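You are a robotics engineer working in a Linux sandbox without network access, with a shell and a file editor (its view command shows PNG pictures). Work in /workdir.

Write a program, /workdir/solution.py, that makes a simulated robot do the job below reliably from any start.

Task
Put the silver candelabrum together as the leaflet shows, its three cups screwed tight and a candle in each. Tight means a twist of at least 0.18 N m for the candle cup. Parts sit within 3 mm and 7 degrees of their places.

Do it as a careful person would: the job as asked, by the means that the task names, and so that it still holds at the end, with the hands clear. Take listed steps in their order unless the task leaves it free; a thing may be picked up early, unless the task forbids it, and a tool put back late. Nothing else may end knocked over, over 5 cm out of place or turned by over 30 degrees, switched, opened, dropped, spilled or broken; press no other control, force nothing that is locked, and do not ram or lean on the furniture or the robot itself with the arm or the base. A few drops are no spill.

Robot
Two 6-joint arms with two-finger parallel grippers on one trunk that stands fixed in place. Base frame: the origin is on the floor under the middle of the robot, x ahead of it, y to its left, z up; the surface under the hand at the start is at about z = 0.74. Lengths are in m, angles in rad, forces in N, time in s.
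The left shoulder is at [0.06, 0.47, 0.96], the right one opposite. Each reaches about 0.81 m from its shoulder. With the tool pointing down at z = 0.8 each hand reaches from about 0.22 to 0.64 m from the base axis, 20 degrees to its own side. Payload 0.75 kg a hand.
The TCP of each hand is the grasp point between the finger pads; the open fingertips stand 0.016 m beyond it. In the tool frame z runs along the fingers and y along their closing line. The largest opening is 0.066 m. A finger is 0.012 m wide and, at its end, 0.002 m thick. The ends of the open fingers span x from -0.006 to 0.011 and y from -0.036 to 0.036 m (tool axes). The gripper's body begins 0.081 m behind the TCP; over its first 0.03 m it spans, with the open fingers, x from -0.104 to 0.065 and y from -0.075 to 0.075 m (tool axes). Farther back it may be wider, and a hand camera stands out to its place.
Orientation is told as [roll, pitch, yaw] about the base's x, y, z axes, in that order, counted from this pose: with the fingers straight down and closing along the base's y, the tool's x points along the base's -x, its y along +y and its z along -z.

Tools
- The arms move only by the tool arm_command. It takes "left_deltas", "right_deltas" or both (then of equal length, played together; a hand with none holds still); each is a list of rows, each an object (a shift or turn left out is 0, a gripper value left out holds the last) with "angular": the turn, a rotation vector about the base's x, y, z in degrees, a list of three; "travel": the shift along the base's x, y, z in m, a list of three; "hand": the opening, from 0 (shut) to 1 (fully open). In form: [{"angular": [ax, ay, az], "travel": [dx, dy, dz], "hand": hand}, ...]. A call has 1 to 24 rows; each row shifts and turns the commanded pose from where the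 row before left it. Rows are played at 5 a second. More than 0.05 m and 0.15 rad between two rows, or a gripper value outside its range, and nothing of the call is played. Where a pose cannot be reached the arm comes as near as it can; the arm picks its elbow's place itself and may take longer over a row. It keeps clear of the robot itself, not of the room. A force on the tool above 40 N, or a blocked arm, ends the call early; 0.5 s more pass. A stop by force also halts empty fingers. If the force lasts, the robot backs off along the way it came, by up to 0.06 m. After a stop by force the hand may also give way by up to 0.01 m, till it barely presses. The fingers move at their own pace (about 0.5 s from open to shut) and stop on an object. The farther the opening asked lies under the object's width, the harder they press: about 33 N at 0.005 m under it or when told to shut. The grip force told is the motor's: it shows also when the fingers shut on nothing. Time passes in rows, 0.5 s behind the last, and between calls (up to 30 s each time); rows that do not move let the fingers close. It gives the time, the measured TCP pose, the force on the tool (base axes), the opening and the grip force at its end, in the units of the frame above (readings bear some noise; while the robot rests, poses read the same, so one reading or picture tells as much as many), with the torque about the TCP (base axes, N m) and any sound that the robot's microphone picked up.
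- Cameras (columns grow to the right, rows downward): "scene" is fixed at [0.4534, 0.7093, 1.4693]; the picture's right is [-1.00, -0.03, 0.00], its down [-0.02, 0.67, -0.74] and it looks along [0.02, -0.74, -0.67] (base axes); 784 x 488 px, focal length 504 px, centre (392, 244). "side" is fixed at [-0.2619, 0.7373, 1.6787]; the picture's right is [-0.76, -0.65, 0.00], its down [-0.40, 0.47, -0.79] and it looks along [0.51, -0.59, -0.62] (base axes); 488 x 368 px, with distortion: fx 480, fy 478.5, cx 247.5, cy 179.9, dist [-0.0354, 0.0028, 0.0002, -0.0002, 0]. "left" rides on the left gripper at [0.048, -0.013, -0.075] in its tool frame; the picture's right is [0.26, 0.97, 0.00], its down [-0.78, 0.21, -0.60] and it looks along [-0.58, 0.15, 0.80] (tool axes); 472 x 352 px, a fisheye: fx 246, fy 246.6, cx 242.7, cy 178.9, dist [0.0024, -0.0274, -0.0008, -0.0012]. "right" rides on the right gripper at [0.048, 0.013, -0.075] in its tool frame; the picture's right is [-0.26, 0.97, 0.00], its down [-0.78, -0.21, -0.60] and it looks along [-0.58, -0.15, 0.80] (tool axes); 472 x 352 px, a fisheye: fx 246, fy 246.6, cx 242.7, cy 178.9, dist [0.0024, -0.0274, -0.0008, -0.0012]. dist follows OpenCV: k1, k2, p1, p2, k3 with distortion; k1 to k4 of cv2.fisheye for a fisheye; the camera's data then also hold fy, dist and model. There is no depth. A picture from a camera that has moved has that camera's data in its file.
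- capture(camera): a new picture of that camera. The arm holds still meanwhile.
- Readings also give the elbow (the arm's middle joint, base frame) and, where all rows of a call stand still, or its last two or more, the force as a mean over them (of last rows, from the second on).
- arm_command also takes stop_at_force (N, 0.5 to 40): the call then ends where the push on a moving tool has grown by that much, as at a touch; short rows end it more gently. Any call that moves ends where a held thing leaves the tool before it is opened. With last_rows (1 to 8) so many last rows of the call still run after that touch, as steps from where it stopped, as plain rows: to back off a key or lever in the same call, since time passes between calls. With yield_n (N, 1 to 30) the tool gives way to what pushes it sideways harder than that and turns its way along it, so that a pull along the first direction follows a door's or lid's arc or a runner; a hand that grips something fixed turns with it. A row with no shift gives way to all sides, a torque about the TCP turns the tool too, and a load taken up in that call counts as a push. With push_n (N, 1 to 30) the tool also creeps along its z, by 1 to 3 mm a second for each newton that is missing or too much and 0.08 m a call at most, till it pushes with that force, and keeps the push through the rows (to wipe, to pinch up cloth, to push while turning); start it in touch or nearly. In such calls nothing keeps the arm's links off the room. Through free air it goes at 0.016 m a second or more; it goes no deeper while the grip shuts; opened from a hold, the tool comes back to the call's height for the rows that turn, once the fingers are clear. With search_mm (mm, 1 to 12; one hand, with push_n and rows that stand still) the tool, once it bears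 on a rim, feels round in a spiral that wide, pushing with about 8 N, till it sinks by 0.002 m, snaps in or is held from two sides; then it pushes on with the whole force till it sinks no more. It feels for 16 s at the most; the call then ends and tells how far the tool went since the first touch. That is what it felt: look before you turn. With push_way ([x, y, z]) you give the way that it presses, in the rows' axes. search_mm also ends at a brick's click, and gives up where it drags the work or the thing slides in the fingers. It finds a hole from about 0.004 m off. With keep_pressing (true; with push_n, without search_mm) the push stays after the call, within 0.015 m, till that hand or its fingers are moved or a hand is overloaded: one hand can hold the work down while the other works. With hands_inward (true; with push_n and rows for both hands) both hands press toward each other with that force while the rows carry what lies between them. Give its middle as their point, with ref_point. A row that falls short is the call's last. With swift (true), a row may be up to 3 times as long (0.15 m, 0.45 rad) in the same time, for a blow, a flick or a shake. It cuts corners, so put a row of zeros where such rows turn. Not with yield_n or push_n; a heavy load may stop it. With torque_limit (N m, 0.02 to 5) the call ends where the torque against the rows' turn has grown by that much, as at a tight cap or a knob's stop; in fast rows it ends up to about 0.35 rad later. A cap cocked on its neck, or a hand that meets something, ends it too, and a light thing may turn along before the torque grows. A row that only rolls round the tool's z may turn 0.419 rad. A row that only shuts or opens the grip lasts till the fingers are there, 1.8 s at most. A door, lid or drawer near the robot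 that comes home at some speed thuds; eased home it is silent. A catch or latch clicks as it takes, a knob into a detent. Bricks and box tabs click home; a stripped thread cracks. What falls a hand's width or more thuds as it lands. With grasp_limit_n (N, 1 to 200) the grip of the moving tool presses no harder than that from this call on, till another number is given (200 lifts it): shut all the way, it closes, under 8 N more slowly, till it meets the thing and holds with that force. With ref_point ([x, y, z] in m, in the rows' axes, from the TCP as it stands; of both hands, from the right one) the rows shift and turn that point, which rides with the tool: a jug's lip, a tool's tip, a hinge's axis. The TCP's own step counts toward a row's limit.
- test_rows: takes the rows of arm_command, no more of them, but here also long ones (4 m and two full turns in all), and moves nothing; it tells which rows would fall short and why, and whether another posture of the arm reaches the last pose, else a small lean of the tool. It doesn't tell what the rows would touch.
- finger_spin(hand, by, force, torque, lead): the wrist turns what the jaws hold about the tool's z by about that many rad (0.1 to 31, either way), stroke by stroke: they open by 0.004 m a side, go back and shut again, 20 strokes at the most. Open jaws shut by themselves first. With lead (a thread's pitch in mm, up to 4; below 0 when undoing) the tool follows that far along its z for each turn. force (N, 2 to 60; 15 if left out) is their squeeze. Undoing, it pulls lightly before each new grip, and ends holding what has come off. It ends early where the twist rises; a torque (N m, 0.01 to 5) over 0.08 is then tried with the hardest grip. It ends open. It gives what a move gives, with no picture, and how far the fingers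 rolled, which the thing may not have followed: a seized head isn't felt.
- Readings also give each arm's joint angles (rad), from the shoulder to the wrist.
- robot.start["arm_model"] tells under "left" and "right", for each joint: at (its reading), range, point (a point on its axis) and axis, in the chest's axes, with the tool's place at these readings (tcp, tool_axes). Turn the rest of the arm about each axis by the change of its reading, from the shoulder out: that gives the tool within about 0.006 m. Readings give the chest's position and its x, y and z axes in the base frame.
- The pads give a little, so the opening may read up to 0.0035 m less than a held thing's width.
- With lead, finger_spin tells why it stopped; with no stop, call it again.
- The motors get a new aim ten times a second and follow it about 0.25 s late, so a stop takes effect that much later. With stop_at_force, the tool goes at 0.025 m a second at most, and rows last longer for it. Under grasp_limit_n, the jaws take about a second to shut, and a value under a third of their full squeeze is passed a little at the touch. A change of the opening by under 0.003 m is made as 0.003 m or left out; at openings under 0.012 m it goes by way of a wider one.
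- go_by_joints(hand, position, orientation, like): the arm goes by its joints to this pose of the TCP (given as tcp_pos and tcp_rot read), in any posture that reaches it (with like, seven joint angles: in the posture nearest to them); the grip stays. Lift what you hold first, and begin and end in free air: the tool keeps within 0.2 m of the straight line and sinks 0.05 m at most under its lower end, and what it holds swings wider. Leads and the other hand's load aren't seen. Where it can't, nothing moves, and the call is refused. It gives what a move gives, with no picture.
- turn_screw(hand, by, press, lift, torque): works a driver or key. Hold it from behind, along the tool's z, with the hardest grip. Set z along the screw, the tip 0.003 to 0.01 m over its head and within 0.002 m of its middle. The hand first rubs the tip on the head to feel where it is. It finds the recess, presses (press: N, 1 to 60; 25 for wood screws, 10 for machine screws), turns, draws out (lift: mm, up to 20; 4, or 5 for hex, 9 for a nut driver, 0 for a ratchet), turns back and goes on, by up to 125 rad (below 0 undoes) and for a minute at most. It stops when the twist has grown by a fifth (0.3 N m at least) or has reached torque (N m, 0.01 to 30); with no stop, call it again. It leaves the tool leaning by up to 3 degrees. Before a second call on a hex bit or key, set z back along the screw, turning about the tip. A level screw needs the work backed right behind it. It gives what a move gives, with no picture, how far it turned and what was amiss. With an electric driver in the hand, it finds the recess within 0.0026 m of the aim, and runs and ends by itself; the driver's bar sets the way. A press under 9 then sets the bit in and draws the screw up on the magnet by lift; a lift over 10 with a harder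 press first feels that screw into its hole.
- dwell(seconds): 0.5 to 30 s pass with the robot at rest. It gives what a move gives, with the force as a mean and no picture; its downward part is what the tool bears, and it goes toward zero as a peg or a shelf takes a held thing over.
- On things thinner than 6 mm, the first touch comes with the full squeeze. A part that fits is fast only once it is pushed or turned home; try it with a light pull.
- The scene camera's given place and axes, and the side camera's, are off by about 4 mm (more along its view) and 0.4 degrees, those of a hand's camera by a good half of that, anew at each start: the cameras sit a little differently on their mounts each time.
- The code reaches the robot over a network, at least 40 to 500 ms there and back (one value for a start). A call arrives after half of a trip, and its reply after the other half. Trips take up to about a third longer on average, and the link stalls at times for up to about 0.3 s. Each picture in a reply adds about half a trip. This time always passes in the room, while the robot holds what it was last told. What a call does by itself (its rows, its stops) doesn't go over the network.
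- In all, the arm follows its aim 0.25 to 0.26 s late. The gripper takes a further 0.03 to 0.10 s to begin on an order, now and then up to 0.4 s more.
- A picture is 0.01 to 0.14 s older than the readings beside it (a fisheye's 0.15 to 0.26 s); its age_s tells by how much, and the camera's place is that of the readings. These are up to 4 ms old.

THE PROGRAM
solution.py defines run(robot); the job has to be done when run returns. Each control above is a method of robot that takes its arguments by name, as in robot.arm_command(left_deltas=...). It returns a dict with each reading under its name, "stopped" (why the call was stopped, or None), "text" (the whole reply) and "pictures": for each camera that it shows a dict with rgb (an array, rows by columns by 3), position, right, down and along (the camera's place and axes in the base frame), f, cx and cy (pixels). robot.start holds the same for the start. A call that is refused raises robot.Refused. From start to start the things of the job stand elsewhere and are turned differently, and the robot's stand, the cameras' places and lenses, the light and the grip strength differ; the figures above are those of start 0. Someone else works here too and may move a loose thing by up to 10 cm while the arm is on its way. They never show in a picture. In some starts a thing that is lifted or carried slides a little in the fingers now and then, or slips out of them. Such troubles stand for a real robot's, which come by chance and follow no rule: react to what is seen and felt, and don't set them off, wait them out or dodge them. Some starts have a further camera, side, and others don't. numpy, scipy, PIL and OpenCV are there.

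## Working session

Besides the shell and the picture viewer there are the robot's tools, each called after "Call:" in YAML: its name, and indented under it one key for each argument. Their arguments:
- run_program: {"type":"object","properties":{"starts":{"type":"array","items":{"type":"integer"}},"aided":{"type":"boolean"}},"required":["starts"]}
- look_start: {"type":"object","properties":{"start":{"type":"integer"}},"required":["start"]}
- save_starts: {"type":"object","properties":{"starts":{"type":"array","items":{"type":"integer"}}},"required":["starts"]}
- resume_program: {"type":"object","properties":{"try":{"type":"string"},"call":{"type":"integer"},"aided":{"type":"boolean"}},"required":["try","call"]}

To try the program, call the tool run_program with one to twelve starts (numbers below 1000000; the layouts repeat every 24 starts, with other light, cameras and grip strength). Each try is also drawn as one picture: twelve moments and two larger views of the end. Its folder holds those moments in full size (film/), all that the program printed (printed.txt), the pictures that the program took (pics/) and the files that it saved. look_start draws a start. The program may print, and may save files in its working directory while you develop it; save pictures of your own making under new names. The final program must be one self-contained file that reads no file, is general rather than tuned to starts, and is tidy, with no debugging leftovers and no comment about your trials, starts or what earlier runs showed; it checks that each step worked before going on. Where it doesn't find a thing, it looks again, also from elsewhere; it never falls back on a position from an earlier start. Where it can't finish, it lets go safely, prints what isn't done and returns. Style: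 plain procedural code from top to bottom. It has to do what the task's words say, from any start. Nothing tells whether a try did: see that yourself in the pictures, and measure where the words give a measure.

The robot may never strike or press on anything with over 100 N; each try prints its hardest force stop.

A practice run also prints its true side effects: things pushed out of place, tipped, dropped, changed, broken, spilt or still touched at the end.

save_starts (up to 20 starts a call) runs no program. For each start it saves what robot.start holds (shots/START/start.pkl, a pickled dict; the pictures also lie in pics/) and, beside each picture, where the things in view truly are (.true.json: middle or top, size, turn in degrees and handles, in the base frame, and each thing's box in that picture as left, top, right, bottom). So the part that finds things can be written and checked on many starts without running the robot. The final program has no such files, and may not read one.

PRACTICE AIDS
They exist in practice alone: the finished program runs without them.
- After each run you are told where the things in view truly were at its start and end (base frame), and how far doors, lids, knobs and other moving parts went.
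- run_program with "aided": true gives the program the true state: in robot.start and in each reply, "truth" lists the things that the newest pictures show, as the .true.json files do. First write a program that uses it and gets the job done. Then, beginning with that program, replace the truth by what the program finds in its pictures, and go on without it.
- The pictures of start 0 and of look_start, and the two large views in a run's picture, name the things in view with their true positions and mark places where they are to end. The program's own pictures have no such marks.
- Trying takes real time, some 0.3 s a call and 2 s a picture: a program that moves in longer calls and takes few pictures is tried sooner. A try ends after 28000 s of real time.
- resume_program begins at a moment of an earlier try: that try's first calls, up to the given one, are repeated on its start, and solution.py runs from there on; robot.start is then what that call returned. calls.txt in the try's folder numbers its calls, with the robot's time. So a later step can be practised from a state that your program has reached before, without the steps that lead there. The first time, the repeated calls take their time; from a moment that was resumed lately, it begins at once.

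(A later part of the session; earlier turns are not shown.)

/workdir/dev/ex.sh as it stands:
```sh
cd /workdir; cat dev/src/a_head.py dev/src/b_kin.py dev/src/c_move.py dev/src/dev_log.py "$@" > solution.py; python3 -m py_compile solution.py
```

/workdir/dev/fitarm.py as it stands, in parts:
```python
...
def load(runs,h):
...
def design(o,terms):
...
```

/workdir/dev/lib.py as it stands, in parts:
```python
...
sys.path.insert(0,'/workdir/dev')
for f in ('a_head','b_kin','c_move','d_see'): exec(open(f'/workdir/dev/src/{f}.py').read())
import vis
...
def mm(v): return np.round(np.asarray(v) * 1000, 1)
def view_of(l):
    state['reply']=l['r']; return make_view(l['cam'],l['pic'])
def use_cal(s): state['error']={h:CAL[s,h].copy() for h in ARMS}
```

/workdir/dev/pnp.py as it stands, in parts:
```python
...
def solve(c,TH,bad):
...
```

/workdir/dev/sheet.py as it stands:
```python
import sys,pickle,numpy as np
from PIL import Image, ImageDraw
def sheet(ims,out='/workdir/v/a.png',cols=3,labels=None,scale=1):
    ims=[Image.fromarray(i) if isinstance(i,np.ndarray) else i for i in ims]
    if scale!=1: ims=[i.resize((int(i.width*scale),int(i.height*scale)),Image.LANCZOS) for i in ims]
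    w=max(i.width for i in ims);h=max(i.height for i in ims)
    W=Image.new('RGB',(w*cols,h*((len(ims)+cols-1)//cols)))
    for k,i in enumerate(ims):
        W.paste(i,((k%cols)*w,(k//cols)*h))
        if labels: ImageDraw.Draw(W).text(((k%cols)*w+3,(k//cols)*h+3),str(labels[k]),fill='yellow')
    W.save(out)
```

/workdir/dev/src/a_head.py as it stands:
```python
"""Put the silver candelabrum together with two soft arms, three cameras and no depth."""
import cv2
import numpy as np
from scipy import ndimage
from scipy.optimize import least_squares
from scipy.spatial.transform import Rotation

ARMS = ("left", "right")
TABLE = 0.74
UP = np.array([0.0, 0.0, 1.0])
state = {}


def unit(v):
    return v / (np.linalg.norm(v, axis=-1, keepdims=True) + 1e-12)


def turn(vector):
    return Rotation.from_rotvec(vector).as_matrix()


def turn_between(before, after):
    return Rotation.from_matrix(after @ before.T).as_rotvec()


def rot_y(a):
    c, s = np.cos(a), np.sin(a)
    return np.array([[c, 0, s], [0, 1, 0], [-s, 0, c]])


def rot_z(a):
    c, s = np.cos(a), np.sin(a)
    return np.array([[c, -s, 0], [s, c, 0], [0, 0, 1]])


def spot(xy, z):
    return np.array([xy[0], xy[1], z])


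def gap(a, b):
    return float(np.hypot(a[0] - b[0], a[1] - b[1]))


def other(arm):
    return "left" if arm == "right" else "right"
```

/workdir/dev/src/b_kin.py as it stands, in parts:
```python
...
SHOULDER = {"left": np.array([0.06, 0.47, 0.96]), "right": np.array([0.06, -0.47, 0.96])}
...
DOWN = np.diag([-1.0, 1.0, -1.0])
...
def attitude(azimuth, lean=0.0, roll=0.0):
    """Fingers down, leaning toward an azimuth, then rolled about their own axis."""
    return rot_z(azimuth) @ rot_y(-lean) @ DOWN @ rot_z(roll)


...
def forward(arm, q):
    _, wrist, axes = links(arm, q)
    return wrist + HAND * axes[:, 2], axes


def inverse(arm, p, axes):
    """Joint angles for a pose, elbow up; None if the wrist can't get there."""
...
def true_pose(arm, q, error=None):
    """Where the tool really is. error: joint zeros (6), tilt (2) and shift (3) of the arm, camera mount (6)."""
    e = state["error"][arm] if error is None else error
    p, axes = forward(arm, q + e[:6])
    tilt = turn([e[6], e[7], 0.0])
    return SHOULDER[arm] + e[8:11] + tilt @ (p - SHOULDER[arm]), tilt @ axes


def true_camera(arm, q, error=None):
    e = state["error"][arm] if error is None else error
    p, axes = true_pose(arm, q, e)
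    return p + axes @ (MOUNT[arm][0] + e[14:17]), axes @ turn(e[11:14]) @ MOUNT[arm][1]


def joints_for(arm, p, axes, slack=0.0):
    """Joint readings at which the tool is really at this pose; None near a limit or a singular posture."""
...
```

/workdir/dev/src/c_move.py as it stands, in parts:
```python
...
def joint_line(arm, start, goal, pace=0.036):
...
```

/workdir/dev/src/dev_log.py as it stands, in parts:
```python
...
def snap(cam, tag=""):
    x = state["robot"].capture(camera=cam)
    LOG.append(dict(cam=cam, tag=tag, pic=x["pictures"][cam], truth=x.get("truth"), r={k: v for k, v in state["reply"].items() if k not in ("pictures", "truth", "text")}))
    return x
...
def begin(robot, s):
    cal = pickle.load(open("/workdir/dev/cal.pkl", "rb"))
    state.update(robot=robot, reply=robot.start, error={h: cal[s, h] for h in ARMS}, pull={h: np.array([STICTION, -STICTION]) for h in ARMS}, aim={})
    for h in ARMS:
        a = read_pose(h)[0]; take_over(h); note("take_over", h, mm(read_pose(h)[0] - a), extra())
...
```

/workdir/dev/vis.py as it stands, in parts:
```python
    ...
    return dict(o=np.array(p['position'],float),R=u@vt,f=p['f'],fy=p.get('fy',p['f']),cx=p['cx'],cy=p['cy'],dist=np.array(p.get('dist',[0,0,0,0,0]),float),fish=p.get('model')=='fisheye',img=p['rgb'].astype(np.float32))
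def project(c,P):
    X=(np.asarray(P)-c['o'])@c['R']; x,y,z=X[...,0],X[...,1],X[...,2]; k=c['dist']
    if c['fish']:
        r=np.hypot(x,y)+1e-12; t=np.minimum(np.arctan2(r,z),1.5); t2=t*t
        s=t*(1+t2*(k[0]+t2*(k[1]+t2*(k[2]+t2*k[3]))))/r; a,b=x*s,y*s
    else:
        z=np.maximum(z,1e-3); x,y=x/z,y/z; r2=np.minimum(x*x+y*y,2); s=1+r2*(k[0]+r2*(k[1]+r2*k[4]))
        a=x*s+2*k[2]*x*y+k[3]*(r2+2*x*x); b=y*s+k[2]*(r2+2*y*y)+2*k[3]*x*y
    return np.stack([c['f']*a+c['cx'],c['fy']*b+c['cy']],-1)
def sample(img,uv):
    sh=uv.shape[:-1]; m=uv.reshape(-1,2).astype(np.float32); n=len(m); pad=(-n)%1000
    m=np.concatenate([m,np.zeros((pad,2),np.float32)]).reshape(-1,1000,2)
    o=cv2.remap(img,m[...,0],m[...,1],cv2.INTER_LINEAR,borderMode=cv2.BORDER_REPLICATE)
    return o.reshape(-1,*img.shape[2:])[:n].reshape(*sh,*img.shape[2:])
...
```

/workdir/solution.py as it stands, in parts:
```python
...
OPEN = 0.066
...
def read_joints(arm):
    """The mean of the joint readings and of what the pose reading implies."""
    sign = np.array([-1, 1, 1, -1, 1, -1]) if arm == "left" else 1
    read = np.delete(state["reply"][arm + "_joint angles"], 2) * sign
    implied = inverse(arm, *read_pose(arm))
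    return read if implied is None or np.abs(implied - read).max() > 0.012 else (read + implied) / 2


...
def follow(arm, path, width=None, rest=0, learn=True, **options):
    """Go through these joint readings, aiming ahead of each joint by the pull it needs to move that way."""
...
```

View /workdir/v/a.png

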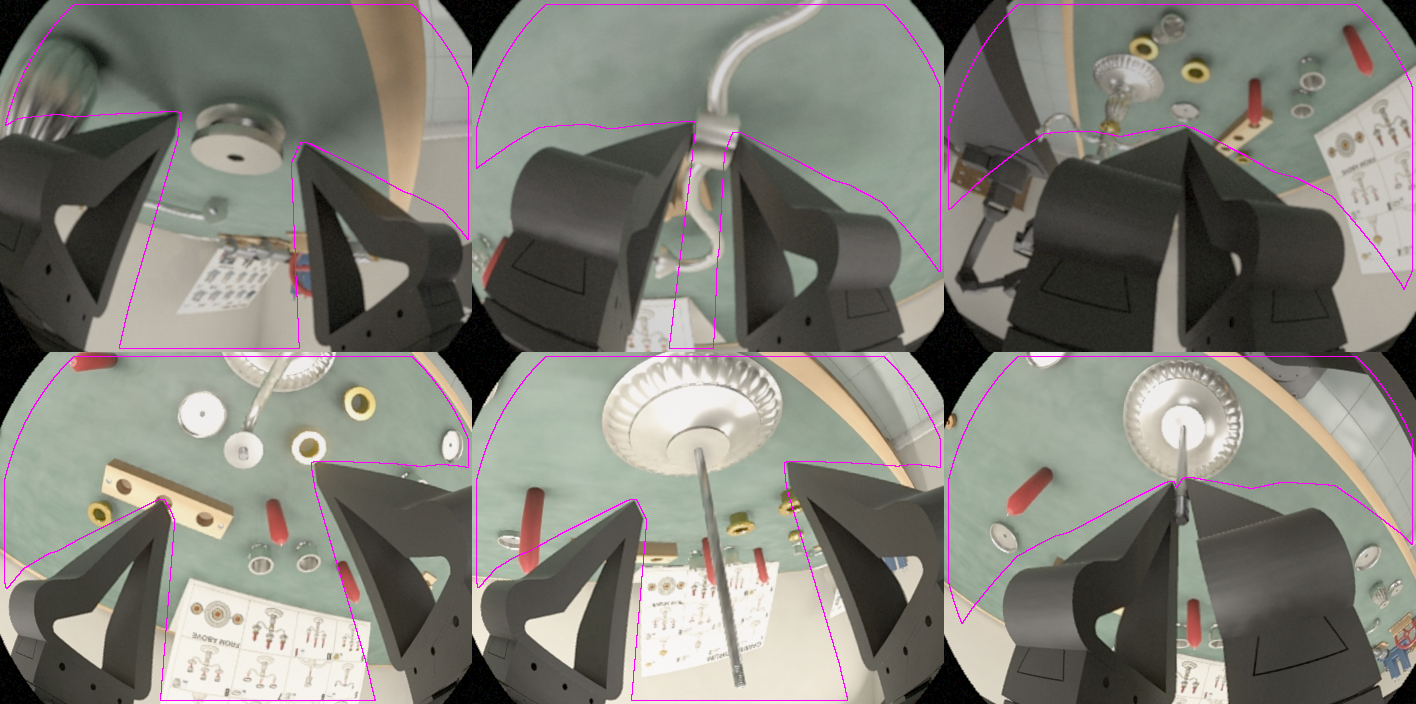

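```bash
cd /workdir && python3 - <<'EOF'
s=open('dev/src/d_see.py').read()
a=s.index('FINGER_TIP'); b=s.index('def project')
s=s[:a]+'''FINGER_TIP = np.array([[x, y, z] for z, xs, ys in ((0.016, (-0.003, 0.008), (0.0005, 0.002)),
                                                   (-0.034, (-0.018, 0.021), (0.001, 0.018)),
                                                   (-0.060, (-0.024, 0.028), (0.0015, 0.018)))
                       for x in xs for y in ys])
KNUCKLE = np.array([[x, y, z] for z, xs, ys in ((-0.033, (-0.018, 0.019), (0.002, 0.026)),
                                                (-0.044, (-0.020, 0.027), (0.002, 0.028)),
                                                (-0.072, (-0.024, 0.028), (0.002, 0.032)))
                    for x in xs for y in ys])


'''+s[b:]
open('dev/src/d_see.py','w').write(s)
EOF
cat > dev/src/e_shape.py <<'EOF'

# ---------------------------------------------------------------- the parts' shapes

# Half sections in mm as (radius, height): up the outside, then down the inside.
SECTION = {
    "foot": [(62, 0), (62, 2), (58, 6), (44, 11), (17, 23), (17, 26), (3, 26), (3, 163), (0, 163), (0, 0)],
    "collar": [(18.2, 0), (18.2, 3.5), (12, 7), (12, 9), (18.2, 12.5), (18.2, 16), (3.4, 16), (3.4, 0)],
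    "stem": [(11, 0), (16, 5), (18.8, 12), (19.2, 19), (17.5, 27), (14, 37), (11, 44), (12, 45), (12, 48),
             (3.4, 48), (3.4, 0)],
    "knop": [(10.3, 0), (14.5, 4), (16.2, 9), (14.5, 14), (10.3, 18), (3.4, 18), (3.4, 0)],
    "riser": [(12.2, 0), (12.2, 2), (8.8, 5), (8.8, 21), (12.2, 24), (12.2, 26), (3.4, 26), (3.4, 0)],
    "pan": [(22, 0), (26, 3), (26.5, 10), (24.3, 10), (23, 3), (3.4, 2), (3.4, 0)],
    "cup": [(11.5, 0), (11.5, 2), (8, 6), (14, 11), (16.8, 19), (17.3, 36), (13.7, 36), (13.2, 15), (3, 13), (3, 0)],
    "nozzle": [(12.3, 0), (12.3, 17.5), (19, 18.5), (20, 20.5), (19.6, 22), (11.6, 22), (10.8, 20.5), (10.8, 2),
               (0, 2), (0, 0)],
    "candle": [(9.3, 0), (10.1, 16), (10.1, 42), (10.1, 67), (4, 78), (0, 78), (0, 0)],
    "hub": [(12.5, -9), (12.5, 9), (3.4, 9), (3.4, -9)],
    "seat": [(4, 0), (12, 12), (12, 13), (3, 13), (3, 24.5), (0, 24.5), (0, 0)],
}
# The corners of each section that show as sharp rings.
RINGS = {"foot": (1, 5), "collar": (0, 5, 6, 7), "stem": (0, 8, 9, 10), "knop": (0, 4, 5, 6), "riser": (0, 5, 6, 7),
         "pan": (0, 2, 5), "cup": (0, 5, 6), "nozzle": (0, 4, 5), "candle": (0,), "hub": (0, 1), "seat": (2,)}
TUBE = np.array([(13, 1.5), (18, 3.5), (25, 4.5), (33, 3.5), (40, 0), (48, -6.5), (55, -13.5), (62, -19), (70, -22),
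                 (78, -22.5), (86, -20.5), (93, -16), (98, -9), (100, -1)]) / 1000
TUBE_RADIUS = 0.004
SPAN = 0.1


def section(kind):
    return np.array(SECTION[kind], float) / 1000


def height(kind):
    return section(kind)[:, 1].max()


def radius(kind):
    return section(kind)[:, 0].max()


@functools.cache
def solid(kind):
    """The section drawn at four pixels to the mm, a little thinned."""
    image = np.zeros((800, 280), np.uint8)
    cv2.fillPoly(image, [np.round(section(kind) * 4000 + [0, 60]).astype(np.int32)], 1)
    return cv2.erode(image, np.ones((5, 5), np.uint8)).astype(np.float32)


def unhidden(kind, points, eye):
    reach = np.linspace(0.0015, 2.2 * radius(kind) + 0.5 * height(kind), 40)
    rays = points[:, None] + reach[:, None] * unit(eye - points)[:, None]
    pixels = np.stack([np.hypot(rays[..., 0], rays[..., 1]), rays[..., 2] + 0.015], -1) * 4000
    return sample(solid(kind), pixels).max(1) < 0.5


def round_edges(kind, eye, flanks):
    """Points, tangents and outward directions of the edges that a turned part shows to an eye, in its own axes."""
    corners = section(kind)
    found = []
    for index in RINGS[kind]:
        r, z = corners[index]
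        if not flanks and z < corners[RINGS[kind], 1].max() - 0.009 and kind != "foot":
            continue
        angles = np.linspace(0, 2 * np.pi, int(np.clip(r * 2400, 12, 64)), endpoint=False)
        out = np.stack([np.cos(angles), np.sin(angles), 0 * angles], 1)
        outer = kind == "foot" or index <= np.argmax(corners[:, 1])
        found.append((r * out + z * UP, np.cross(UP, out), out if outer else -out))
    last = np.argmax(corners[:, 1]) if flanks else 0
    for (r0, z0), (r1, z1) in zip(corners[:last], corners[1:last + 1]):
        length = np.hypot(r1 - r0, z1 - z0)
        count = int(length / 0.0025) + 1
        along = (np.arange(count) + 0.5) / count
        r, z = r0 + along * (r1 - r0), z0 + along * (z1 - z0)
        cosine = (r + (r1 - r0) / (z1 - z0 + 1e-9) * (eye[2] - z)) / (np.hypot(eye[0], eye[1]) + 1e-9)
        seen = np.abs(cosine) < 0.95
        for side in (1, -1):
            angles = np.arctan2(eye[1], eye[0]) + side * np.arccos(cosine[seen])
            out = np.stack([np.cos(angles), np.sin(angles), 0 * angles], 1)
            found.append((r[seen, None] * out + z[seen, None] * UP, ((r1 - r0) * out + (z1 - z0) * UP) / length, out))
    points, tangents, outward = (np.concatenate(column) for column in zip(*found))
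    seen = unhidden(kind, points, eye)
    return points[seen], tangents[seen], outward[seen]


def branch_edges(eye, flanks):
    found = [round_edges("hub", eye, True)]
    for side in (1, -1):
        end = np.array([side * SPAN, 0, 0])
        points, tangents, outward = round_edges("seat", eye - end, flanks)
        found.append((points + end, tangents, outward))
        line = np.insert(TUBE, 1, 0, axis=1) * [side, 1, 1]
        middle, along = (line[2:] + line[1:-1]) / 2, unit(line[2:] - line[1:-1])
        across = unit(np.cross(along, eye - middle))
        found += [(middle + TUBE_RADIUS * out, along, out) for out in (across, -across)]
    return tuple(np.concatenate(column) for column in zip(*found))


def find_edges(view, points, tangents, outward, window):
    """Search across each predicted edge. Gives the pixels found, the normals and how marked each edge is."""
    pixels = project(view, points)
    along = unit(project(view, points + 1e-4 * tangents) - pixels)
    normals = np.stack([along[:, 1], -along[:, 0]], 1)
    normals *= np.where(((project(view, points + 1e-4 * outward) - pixels) * normals).sum(1) < 0, -1, 1)[:, None]
    steps = np.arange(-window - 1.75, window + 1.76, 0.25)
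    lines = pixels[:, None] + steps[:, None] * normals[:, None]
    colours = (sample(view["rgb"], lines + 0.6 * along[:, None]) + sample(view["rgb"], lines - 0.6 * along[:, None])) / 2
    fall = colours[:, :-6] - colours[:, 6:]
    strength = np.linalg.norm(fall, axis=2) / (np.linalg.norm(colours, axis=2).mean(1, keepdims=True) + 40)
    strength *= np.where(fall[..., 0] > 0.5 * fall[..., 1], 1.0, 0.4)
    steps = steps[3:-3]
    peaks = (strength >= np.roll(strength, 1, 1)) & (strength >= np.roll(strength, -1, 1)) & (np.abs(steps) <= window)
    merit = peaks * np.sqrt(strength) * np.exp(-0.5 * (steps / window) ** 2)
    best = merit.argmax(1)
    top = strength[np.arange(len(best)), best] * (merit.max(1) > 0)
    weights = np.maximum(strength - 0.7 * top[:, None], 0) * (np.abs(steps - steps[best, None]) < 1.1)
    offsets = (weights * steps).sum(1) / (weights.sum(1) + 1e-9)
    return pixels + offsets[:, None] * normals, normals, top ** 2 / (top ** 2 + 0.08 ** 2)


def visible_edges(view, kind, p, axes, flanks):
    eye = (view["origin"] - p) @ axes
    points, tangents, outward = branch_edges(eye, flanks) if kind == "branch" else round_edges(kind, eye, flanks)
    clear = sample(view["clear"], project(view, p + points @ axes.T)) > 0.99
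    return points[clear], tangents[clear], outward[clear]


def fit(views, kind, pose, freedom, slack=0.004, flanks=False):
    """Move a part's outline onto the edges in the views.

    freedom: rows of (shift, turn about the part's origin) in the base's axes, each one standard deviation long.
    slack: how far off the pose may be. Returns the pose, the share of the outline confirmed and its count of points.
    """
    x = np.zeros(len(freedom) + 1)

    def posed(values):
        step = values[:-1] @ freedom
        return pose[0] + step[:3], turn(step[3:]) @ pose[1]

    share, count = 0.0, 0
    for narrowing in (1.0, 0.6, 0.3, 0.0, 0.0):
        poses = [posed(x)] + [posed(x + 0.01 * step) for step in np.eye(len(x))[:-1]]
        p, axes = poses[0]
        rows = []
        for view in views:
            points, tangents, outward = visible_edges(view, kind, p, axes, flanks)
            if len(points) < 6:
                continue
            window = float(np.clip(narrowing * slack * view["lens"][0] / np.linalg.norm(view["origin"] - p), 1.5, 16))
            found, normals, marked = find_edges(view, p + points @ axes.T, tangents @ axes.T, outward @ axes.T, window)
            misses = np.array([((project(view, a + points @ b.T) - found) * normals).sum(1) for a, b in poses])
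            slopes = np.c_[(misses[1:] - misses[0]).T / 0.01, np.full(len(points), 0.25)]
            rows.append((misses[0] + 0.25 * x[-1], slopes, marked, np.full(len(points), window)))
        if not rows:
            return pose, 0.0, 0
        misses, slopes, marked, windows = (np.concatenate(column) for column in zip(*rows))
        step = np.zeros(len(x))
        for spread in (0.8, 0.5, 0.3, 0.3):
            weights = marked / (1 + ((misses + slopes @ step) / (spread * windows)) ** 2) ** 2
            step = -np.linalg.solve(slopes.T * weights @ slopes + np.eye(len(x)), slopes.T * weights @ misses + x)
        x += step
        share, count = float(np.mean(marked * np.exp(-((misses + slopes @ step) / 0.8) ** 2))), len(misses)
    return posed(x), share, count


def loose(shift, spin=(0, 0, 0), axes=np.eye(3), about=np.zeros(3)):
    """Freedom to shift along and turn about some axes, the turns through a point measured from the part's origin."""
    rows = [np.r_[size * axis, 0, 0, 0] for size, axis in zip(shift, axes.T) if size]
    rows += [size * np.r_[np.cross(about, axis), axis] for size, axis in zip(spin, axes.T) if size]
    return np.array(rows)
EOF
sed -i 's/^import cv2/import functools\n\nimport cv2/' dev/src/a_head.py
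sed -i "s/'d_see')/'d_see','e_shape')/" dev/lib.py
cat >> dev/lib.py <<'EOF'
def overlay(view,kind,pose,flanks=True,size=220,half=None):
    pts,_,_=visible_edges(view,kind,*pose,flanks)
    if not len(pts): return np.zeros((size,size,3),np.uint8)
    uv=project(view,pose[0]+pts@pose[1].T); c=(uv.max(0)+uv.min(0))/2; h=half or max((uv.max(0)-uv.min(0)).max()*0.65,12); k=size/(2*h)
    M=np.array([[k,0,size/2-k*c[0]],[0,k,size/2-k*c[1]]]); im=cv2.warpAffine(np.clip(255*(view['rgb']/255)**.8,0,255).astype(np.uint8),M,(size,size),flags=cv2.INTER_CUBIC)
    for u in uv@M[:,:2].T+M[:,2]: cv2.circle(im,(int(u[0]*4),int(u[1]*4)),4,(255,0,255),-1,cv2.LINE_AA,2)
    return im
EOF
python3 - <<'EOF'
exec(open('/workdir/dev/lib.py').read())
import time
use_cal(9); R={r:pickle.load(open(f'runs/{r}_start9/log.pkl','rb')) for r in ('005','008','010','011')}
S=[view_of(l) for l in pickle.load(open('runs/006_start9/log.pkl','rb')) if l.get('cam') in ARMS]
items=[('collar',(.322,.359),[('008',4),('005',0),('005',1)]),('stem',(.355,.291),[('008',13),('005',3),('005',4)]),('knop',(.488,.149),[('005',7),('005',6),('008',22)]),('riser',(.552,.241),[('011',0),('005',8),('005',9)]),('cup',(.420,.134),[('011',27),('005',6),('005',7)]),('pan',(.321,-.33),[('005',22),('005',23),('010',20)]),('nozzle',(.656,-.229),[('005',26),('005',25),('005',27)]),('candle',(.457,-.275),[('005',29),('005',28),('005',27)]),('foot',(.335,-.169),[('005',33),('005',30),('005',34)])]
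ims=[]
for kind,xy,pics in items:
    near=sorted(S,key=lambda v:gap(v['origin'],xy))[:12]; t=time.time()
    fl=kind=='candle'
    pose,sh,n=fit(near,kind,(spot(xy,TABLE)+[.002,-.002,0],np.eye(3)),loose((.005,.005,.003)),flanks=fl); t=time.time()-t
    out=[]
    for r,i in pics:
        v=view_of(R[r][i]); p2,s2,n2=fit([v],kind,(spot(pose[0],TABLE),np.eye(3)),loose((.005,.005,0)),flanks=fl); out.append((mm(p2[0]-pose[0])[:2].tolist(),round(s2,2),n2)); ims.append(overlay(v,kind,p2))
    print(kind,mm(pose[0]-spot(xy,TABLE)),round(sh,2),n,round(t,2),out)
sheet(ims,cols=6)
EOF
```

```text
collar [ 0.1 -1.6 -2.1] 0.74 481 0.04 [([-2.3, -0.2], 0.4, 55), ([0.1, 0.4], 0.38, 55), ([-0.0, 0.4], 0.38, 55)]
stem [ 0.1 -1.4 -1.7] 0.83 360 0.04 [([0.9, 0.5], 0.61, 40), ([-0.0, 1.3], 0.04, 40), ([-0.3, -0.1], 0.01, 40)]
knop [ 0.4 -1.6 -0.6] 0.74 396 0.04 [([0.4, 0.6], 0.65, 36), ([1.5, -0.3], 0.69, 36), ([-0.2, 0.9], 0.67, 36)]
riser [ 0.6 -1.4 -1.3] 0.72 291 0.04 [([1.4, 1.6], 0.69, 41), ([-0.3, 0.7], 0.5, 41), ([0.3, 0.8], 0.65, 41)]
cup [-0.1 -0.2 -0.1] 0.65 684 0.05 [([0.5, 1.0], 0.61, 73), ([1.4, -0.3], 0.68, 73), ([0.1, 0.5], 0.75, 43)]
pan [ 0.7 -1.1 -0.8] 0.48 511 0.04 [([0.0, 0.0], 0.0, 0), ([0.0, 0.0], 0.0, 0), ([-0.9, 0.2], 0.47, 75)]
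nozzle [ 1.  -1.1 -2. ] 0.75 462 0.04 [([-1.2, -0.1], 0.54, 74), ([0.1, 0.8], 0.65, 74), ([-2.8, 0.5], 0.64, 74)]
candle [-0.1 -1.3 -0.8] 0.8 636 0.06 [([1.9, 0.4], 0.69, 82), ([0.1, 0.6], 0.76, 82), ([-0.7, 0.5], 0.65, 67)]
foot [ 0.2 -1.2  1.7] 0.41 431 0.05 [([2.6, 0.7], 0.25, 79), ([-0.2, -0.2], 0.37, 101), ([-2.3, 2.9], 0.13, 86)]
```

View /workdir/v/a.png

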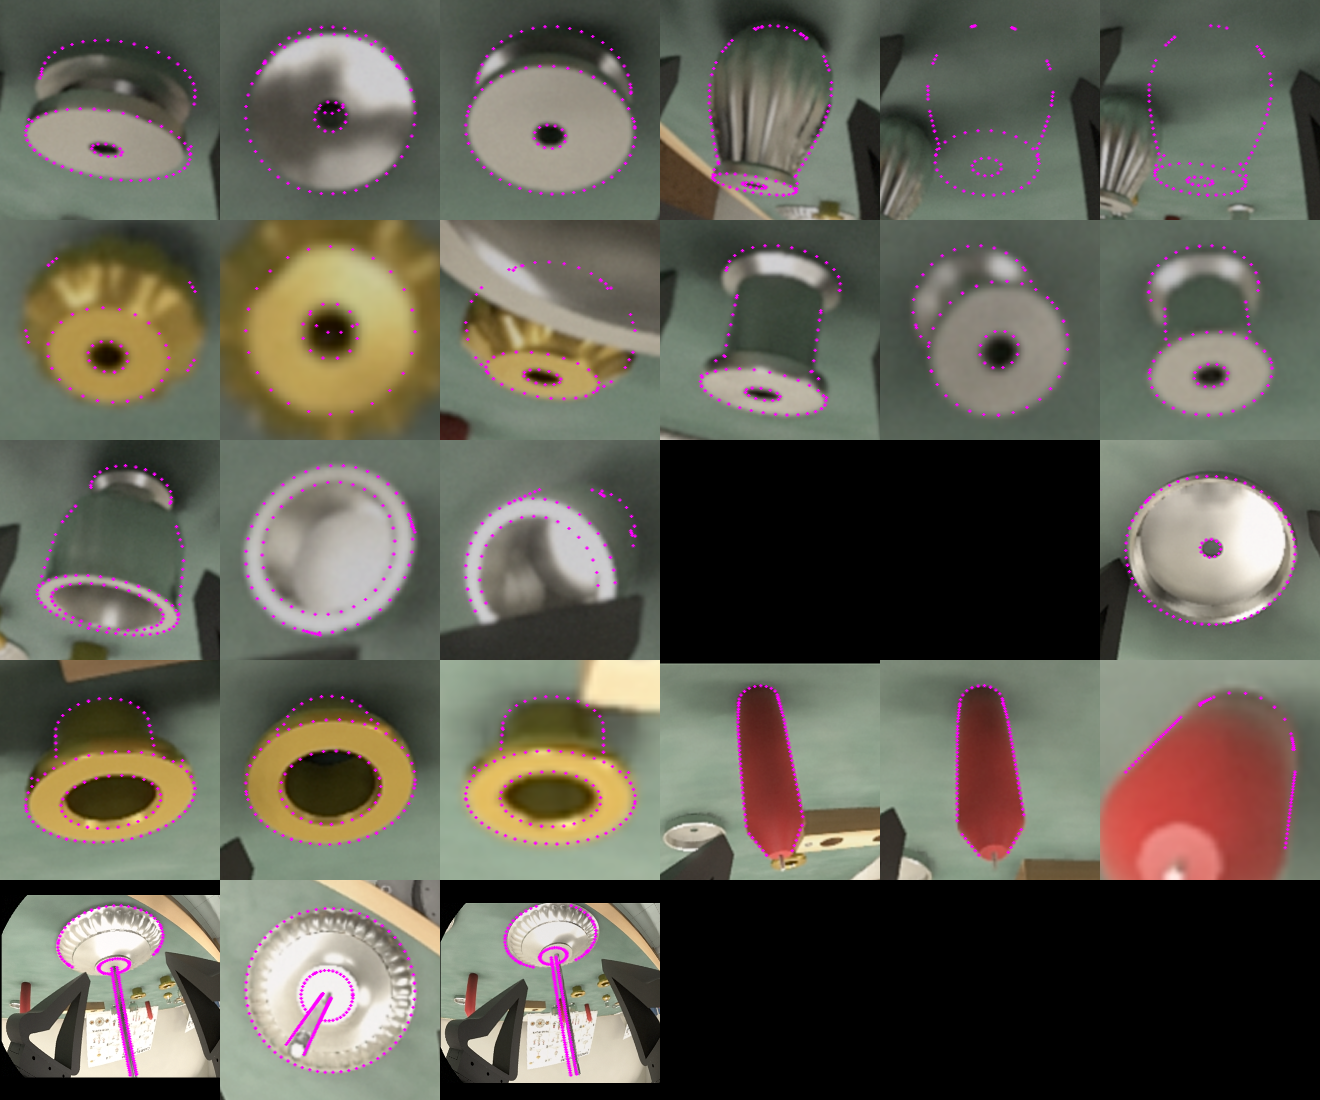

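```bash
cd /workdir && cat > dev/design.py <<'EOF'
exec(open('/workdir/dev/lib.py').read())
rng=np.random.default_rng(int(sys.argv[1]) if len(sys.argv)>1 else 0)
state['error']={h:np.zeros(17) for h in ARMS}
l=pickle.load(open('/workdir/runs/008_start9/log.pkl','rb'))[4]; h='left'; pic=l['pic']
lens=(pic["f"],pic["fy"],pic["cx"],pic["cy"],*pic["dist"][:4])
q0=inverse(h,np.array([.4,.3,1.]),DOWN); v0=dict(arm=h,q=q0,rgb=pic['rgb'],lens=lens); v0['origin'],v0['axes']=true_camera(h,q0); clear=clear_of_fingers(v0,.066)
G=np.array([[x,y,TABLE] for x in np.arange(.24,.75,.04) for y in np.arange(-.12,.6,.04)])
SIG=np.r_[[.012]*3,[.04]*3,.007,.007,.006,.006,.006,[.004]*3,[.002]*3]
C=[]
while len(C)<1200:
    x,y,z=rng.choice(np.arange(.24,.59,.02)),rng.choice(np.arange(-.02,.53,.02)),rng.choice([.97,.97,1.0,1.04])
    az,lean,roll=rng.choice(np.arange(-130,91,10)),rng.choice([0,0,0,10,20,30,40]),rng.choice([0,0,0,-30,30,-60,60,-90,90,-120,120])
    if lean==0: roll=0
    A=attitude(*np.radians([az,lean,roll])); p=np.array([x,y,z]); q=joints_for(h,p,A,-0.1)
    if q is None or abs(q[3])>1.5 or abs(q[5])>2.2: continue
    body=p+np.array([[-.106,0,-.085],[.065,0,-.075],[0,.075,-.081],[0,-.075,-.081]])@A.T
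    if body[:,2].min()<.965 or body[:,0].max()>.66 or body[:,1].max()>.6 or body[:,0].min()<.17: continue
    v=dict(lens=lens); v['origin'],v['axes']=true_camera(h,q); d=G-v['origin']; dist=np.linalg.norm(d,axis=1); cos=-d[:,2]/dist
    w=(sample(clear,project(v,G))>.99)*(cos>.6)*(0.3/dist)**2*cos**2
    ray=d@v['axes']; J=np.zeros((len(G),2,17))
    for k in range(17):
        e=np.zeros(17); e[k]=1e-5; o,Rr=true_camera(h,q,e); r=ray@Rr.T; J[:,:,k]=((o+r*((TABLE-o[2])/r[:,2:]))-G)[:,:2]/1e-5*SIG[k]
    C.append(dict(t=(x,y,z,az,lean,roll),q=q,w=w,J=J,cov=w*(cos>.75)))
T=[]
while len(T)<60:
    p=np.array([rng.uniform(.28,.6),rng.uniform(-.15,.45),rng.uniform(.75,.95)]); A=attitude(rng.uniform(-2,1),rng.choice([0,.6,.6,1.5]),rng.uniform(-1,1)); q=joints_for(h,p,A)
    if q is None: continue
    J=np.zeros((6,17))
    for k in range(17):
        e=np.zeros(17); e[k]=1e-5; a,b=true_pose(h,q,e); J[:,k]=np.r_[a-p,0.08*turn_between(A,b)]/1e-5*SIG[k]
    J[:2,8:10]=0; J[:,0]=0; T.append(J)
T=np.concatenate(T); M=T.T@T/60
def cost(S):
    W=np.array([C[i]['w'] for i in S])/0.003**2; J=np.array([C[i]['J'] for i in S])
    WJ=W[...,None,None]*J; m=WJ.sum(0); H=WJ.reshape(-1,17).T@J.reshape(-1,17)-(m/(W.sum(0)[:,None,None]+1e-9)).reshape(-1,17).T@m.reshape(-1,17)
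    H+=np.diag(np.r_[1e4,np.ones(7),1e4,1e4,np.ones(7)])
    sd=np.sqrt(np.trace(M@np.linalg.inv(H)))*1000; cov=sum(np.minimum(C[i]['cov'],.6) for i in S); need=np.where(G[:,1]<0.04,1.0,2.0)*(G[:,1]>-.05)
    return sd+4*np.mean(np.maximum(need-cov,0)**2),sd,cov
N=14; S=list(rng.choice(len(C),N)); best=cost(S)[0]
for it in range(9000):
    S2=list(S); S2[rng.integers(N)]=rng.integers(len(C)); c=cost(S2)[0]
    if c<best: S,best=S2,c
c,sd,cov=cost(S); print(c,sd); print(cov.reshape(13,-1).round(1))
park=inverse(h,SHOULDER[h]+[.22,.05,.08],DOWN); Q=[park]+[C[i]['q'] for i in S]
D=np.array([[len(joint_line(h,a,b)) for b in Q] for a in Q]); o=list(range(N+1)); L=lambda o:sum(D[a,b] for a,b in zip(o,o[1:]+o[:1]))
for it in range(40000):
    i,j=sorted(rng.integers(1,N+1,2)); o2=o[:i]+o[i:j+1][::-1]+o[j+1:]
    if L(o2)<=L(o)+(rng.random()<.002)*3: o=o2
print('rows',L(o),'lowest',min(forward(h,q)[0][2] for a,b in zip(o,o[1:]+o[:1]) for q in joint_line(h,Q[a],Q[b])))
print([tuple(round(float(v),2) if k<3 else int(v) for k,v in enumerate(C[S[i-1]]['t'])) for i in o[1:]])
EOF
python3 dev/design.py 1
```

```text
1.126827556409833 1.0426604110807074
[[0.  0.3 0.4 1.1 1.5 1.8 1.9 2.  1.7 1.7 2.1 2.2 2.2 2.4 2.  1.9 1.7 1.5]
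 [0.  0.  0.6 1.1 2.  2.3 2.4 1.9 1.6 1.7 2.  2.1 2.2 2.5 2.5 2.3 2.2 2. ]
 [0.  0.  0.6 1.6 2.  2.4 2.9 3.5 2.7 2.8 3.1 2.7 2.  2.9 2.5 2.4 2.2 2.1]
 [0.  0.  1.5 1.6 1.7 2.3 3.6 3.4 3.9 3.9 3.7 2.6 2.5 3.5 2.6 2.5 2.3 1.6]
 [0.  1.2 1.2 1.5 2.1 2.2 3.  3.4 3.4 3.4 2.8 3.5 3.  3.1 3.8 3.7 2.4 1.4]
 [0.6 1.2 1.2 1.2 2.1 2.1 2.5 3.5 2.8 3.3 3.3 3.4 3.1 3.1 3.5 3.1 2.2 1.4]
 [1.1 1.2 1.2 1.1 1.7 2.5 2.2 2.3 2.6 3.2 3.4 3.4 4.2 3.5 2.8 2.2 2.  2. ]
 [0.9 1.  1.  1.  2.3 1.5 1.6 1.7 1.8 2.7 3.1 3.7 2.7 3.2 2.9 2.  2.  2. ]
 [0.5 0.6 0.6 1.2 2.  2.1 2.2 1.7 1.8 3.3 3.4 2.9 2.9 2.9 2.5 2.  1.9 1.9]
 [0.4 0.5 1.1 1.2 1.9 2.1 2.2 2.2 1.8 3.1 2.7 2.8 2.8 2.8 2.7 2.2 2.2 2.1]
 [0.  0.8 1.  1.1 2.  2.2 2.4 2.4 2.4 3.7 3.5 3.6 2.6 2.6 2.3 2.1 2.2 2.1]
 [0.  0.3 0.8 1.2 1.7 1.9 2.  2.1 2.5 3.  3.1 3.1 3.2 2.8 2.2 2.  2.  1.9]
 [0.  0.  0.7 0.8 1.4 1.6 1.7 1.7 1.8 2.1 2.6 2.7 2.2 1.9 1.9 1.9 2.1 1.6]]
rows 132 lowest 0.9524005112596958
[(0.24, 0.34, 1.04, -30, 10, 0), (0.28, 0.3, 1.0, -20, 0, 0), (0.5, 0.2, 1.04, 60, 40, 120), (0.58, 0.5, 1.04, -100, 0, 0), (0.58, 0.5, 1.04, -100, 0, 0), (0.3, 0.5, 1.0, -20, 10, 90), (0.26, 0.16, 0.97, -120, 10, -90), (0.5, 0.04, 0.97, -90, 30, -120), (0.36, -0.02, 0.97, -10, 30, -60), (0.54, 0.2, 0.97, -50, 30, -120), (0.58, 0.44, 0.97, -50, 40, -120), (0.58, 0.24, 1.04, -80, 30, -120), (0.58, 0.24, 1.04, -80, 30, -120), (0.52, 0.4, 1.04, 50, 0, 0)]
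```

```bash
cd /workdir && python3 - <<'EOF'
s=open('dev/design.py').read()
s=s.replace("return sd+4*np.mean","Qs=np.array([C[i]['q'] for i in S])*[2,2,2,1,1,.7]; dup=np.maximum(0.7-np.linalg.norm(Qs[:,None]-Qs,axis=2)-np.eye(len(S)),0).sum()\n    return 0.2*dup+sd+4*np.mean").replace("N=14","N=16").replace("print(cov.reshape(13,-1).round(1))","print(cov.reshape(13,-1)[::2,::2].round(1))")
open('dev/design.py','w').write(s)
EOF
python3 dev/design.py 1 & python3 dev/design.py 2 > /tmp/d2; wait; cat /tmp/d2
```

```text
1.0043702373597543 0.928561908761816
[[0.6 0.6 1.6 1.8 1.9 2.2 2.4 1.7 1.7]
 [0.  0.9 2.9 4.1 2.8 2.3 1.9 2.4 2.5]
 [0.4 1.3 2.  3.9 4.  2.8 3.1 3.2 2.3]
 [0.9 1.7 2.6 3.2 3.8 3.6 3.4 3.4 1.9]
 [0.5 0.9 2.6 3.2 2.7 3.3 2.7 2.5 1.9]
 [0.  0.7 2.6 3.  2.9 3.4 2.2 2.2 1.8]
 [0.  0.5 1.5 2.  1.5 2.3 1.8 1.7 1.6]]
rows 162 lowest 0.9589131465186311
[(0.36, 0.22, 1.04, -80, 40, -120), (0.28, 0.48, 1.0, -20, 40, -120), (0.58, 0.44, 0.97, -50, 40, -120), (0.58, 0.24, 1.04, -80, 30, -120), (0.52, 0.2, 1.0, -50, 30, -120), (0.48, 0.14, 0.97, 70, 0, 0), (0.5, 0.04, 0.97, -90, 30, -120), (0.26, 0.02, 0.97, -20, 0, 0), (0.52, 0.16, 0.97, -80, 0, 0), (0.36, 0.04, 0.97, 40, 40, 120), (0.5, 0.2, 1.04, 60, 40, 120), (0.58, 0.44, 1.0, -60, 0, 0), (0.58, 0.5, 1.04, -100, 0, 0), (0.36, 0.52, 0.97, -110, 0, 0), (0.28, 0.52, 1.04, -90, 0, 0), (0.24, 0.34, 1.04, -30, 10, 0)]
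1.0862599553287615 0.967874687125834
[[0.  0.4 1.5 2.6 2.4 2.  1.8 2.  1.4]
 [0.7 1.5 2.  2.5 3.2 3.2 2.7 2.5 2.1]
 [0.6 1.5 1.9 3.5 3.3 3.1 2.7 3.6 3.5]
 [1.  1.  1.4 2.5 3.1 3.8 2.6 3.4 3.3]
 [0.6 1.1 1.9 2.4 3.  3.9 3.5 2.9 2.7]
 [0.4 1.  2.1 2.6 2.7 3.4 3.2 2.4 1.9]
 [0.  0.3 1.1 1.4 1.8 1.9 1.7 1.7 1.6]]
rows 161 lowest 0.95362191674567
[(0.32, 0.46, 1.0, 10, 40, 120), (0.56, 0.32, 1.04, -130, 0, 0), (0.54, 0.48, 1.04, -100, 0, 0), (0.46, 0.46, 1.0, -90, 0, 0), (0.56, 0.3, 1.04, -40, 10, -30), (0.56, 0.48, 0.97, -90, 10, -120), (0.52, 0.3, 1.04, -90, 40, -120), (0.4, 0.34, 1.04, -40, 40, -120), (0.58, 0.18, 1.0, -40, 30, -120), (0.5, -0.02, 0.97, -90, 40, -120), (0.56, 0.12, 0.97, 10, 20, 0), (0.4, 0.1, 0.97, 80, 10, 30), (0.3, -0.02, 0.97, 50, 10, 0), (0.26, 0.2, 1.04, 90, 10, 90), (0.28, 0.24, 1.0, -100, 20, -90), (0.28, 0.5, 1.0, -80, 10, -90)]
```

```bash
cd /workdir && cat > dev/src/f_survey.py <<'EOF'

# ---------------------------------------------------------------- survey and calibration

# Poses of the left hand, mirrored for the right: x, y, z, then azimuth, lean and roll in degrees.
SURVEY = [(0.36, 0.22, 1.04, -80, 40, -120), (0.28, 0.48, 1.00, -20, 40, -120), (0.58, 0.44, 0.97, -50, 40, -120),
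          (0.58, 0.24, 1.04, -80, 30, -120), (0.52, 0.20, 1.00, -50, 30, -120), (0.50, 0.04, 0.97, -90, 30, -120),
          (0.48, 0.14, 0.97, 70, 0, 0), (0.36, 0.04, 0.97, 40, 40, 120), (0.50, 0.20, 1.04, 60, 40, 120),
          (0.52, 0.16, 0.97, -80, 0, 0), (0.26, 0.02, 0.97, -20, 0, 0), (0.58, 0.44, 1.00, -60, 0, 0),
          (0.58, 0.50, 1.04, -100, 0, 0), (0.36, 0.52, 0.97, -110, 0, 0), (0.28, 0.52, 1.04, -90, 0, 0),
          (0.24, 0.34, 1.04, -30, 10, 0)]
SIDE = {"left": 1, "right": -1}


def parking(arm):
    return joints_for(arm, SHOULDER[arm] + [0.2, 0.06 * SIDE[arm], 0.1], DOWN)


def survey_joints(arm, pose):
    x, y, z, azimuth, lean, roll = pose
    side = SIDE[arm]
    return joints_for(arm, np.array([x, side * y, z]), attitude(*np.radians([side * azimuth, lean, side * roll])), 0.2)


def survey(arm):
    views = []
    for pose in SURVEY:
        follow(arm, joint_line(arm, read_joints(arm), survey_joints(arm, pose)), rest=2)
        views.append(take_view(arm))
    follow(arm, joint_line(arm, read_joints(arm), parking(arm)))
    return views
EOF
python3 - <<'EOF'
s=open('/workdir/dev/src/dev_log.py').read()
s=s.replace("error={h: cal[s, h] for h in ARMS}","error={h: cal.get((s, h), np.zeros(17)) for h in ARMS}")
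open('/workdir/dev/src/dev_log.py','w').write(s)
open('/workdir/dev/ex.sh','w').write('cd /workdir; cat dev/src/[a-z]_*.py dev/src/dev_log.py "$@" > solution.py; python3 -m py_compile solution.py\n')
EOF
cat > dev/e8.py <<'EOF'
def main(robot):
    begin(robot, -1)
    for h in ARMS: follow(h, joint_line(h, read_joints(h), parking(h)), width=OPEN)
    snap("scene", "first")
    for h in ARMS: survey(h)
EOF
sed -i "s/'e_shape')/'e_shape','f_survey')/" dev/lib.py; bash dev/ex.sh dev/e8.py; python3 - <<'EOF'
exec(open('/workdir/dev/lib.py').read())
state['error']={h:np.zeros(17) for h in ARMS}
for h in ARMS:
    Q=[parking(h)]+[survey_joints(h,p) for p in SURVEY]+[parking(h)]
    P=[forward(h,q) for a,b in zip(Q,Q[1:]) for q in joint_line(h,a,b)]
    B=np.array([p+np.array([[0,0,.016],[-.106,0,-.085],[.065,0,-.075],[0,.075,-.081],[0,-.075,-.081]])@A.T for p,A in P]).reshape(-1,3)
    print(len(P),B.min(0),B.max(0),parking(h))
EOF
```

```text
185 [ 0.1715 -0.0915  0.9438] [0.6567 0.6155 1.1492] [ 0.2915 -0.4985  2.0436  0.      1.5965  0.2915]
185 [ 0.1715 -0.6155  0.9438] [0.6567 0.0915 1.1492] [-0.2915 -0.4985  2.0436  0.      1.5965 -0.2915]
```

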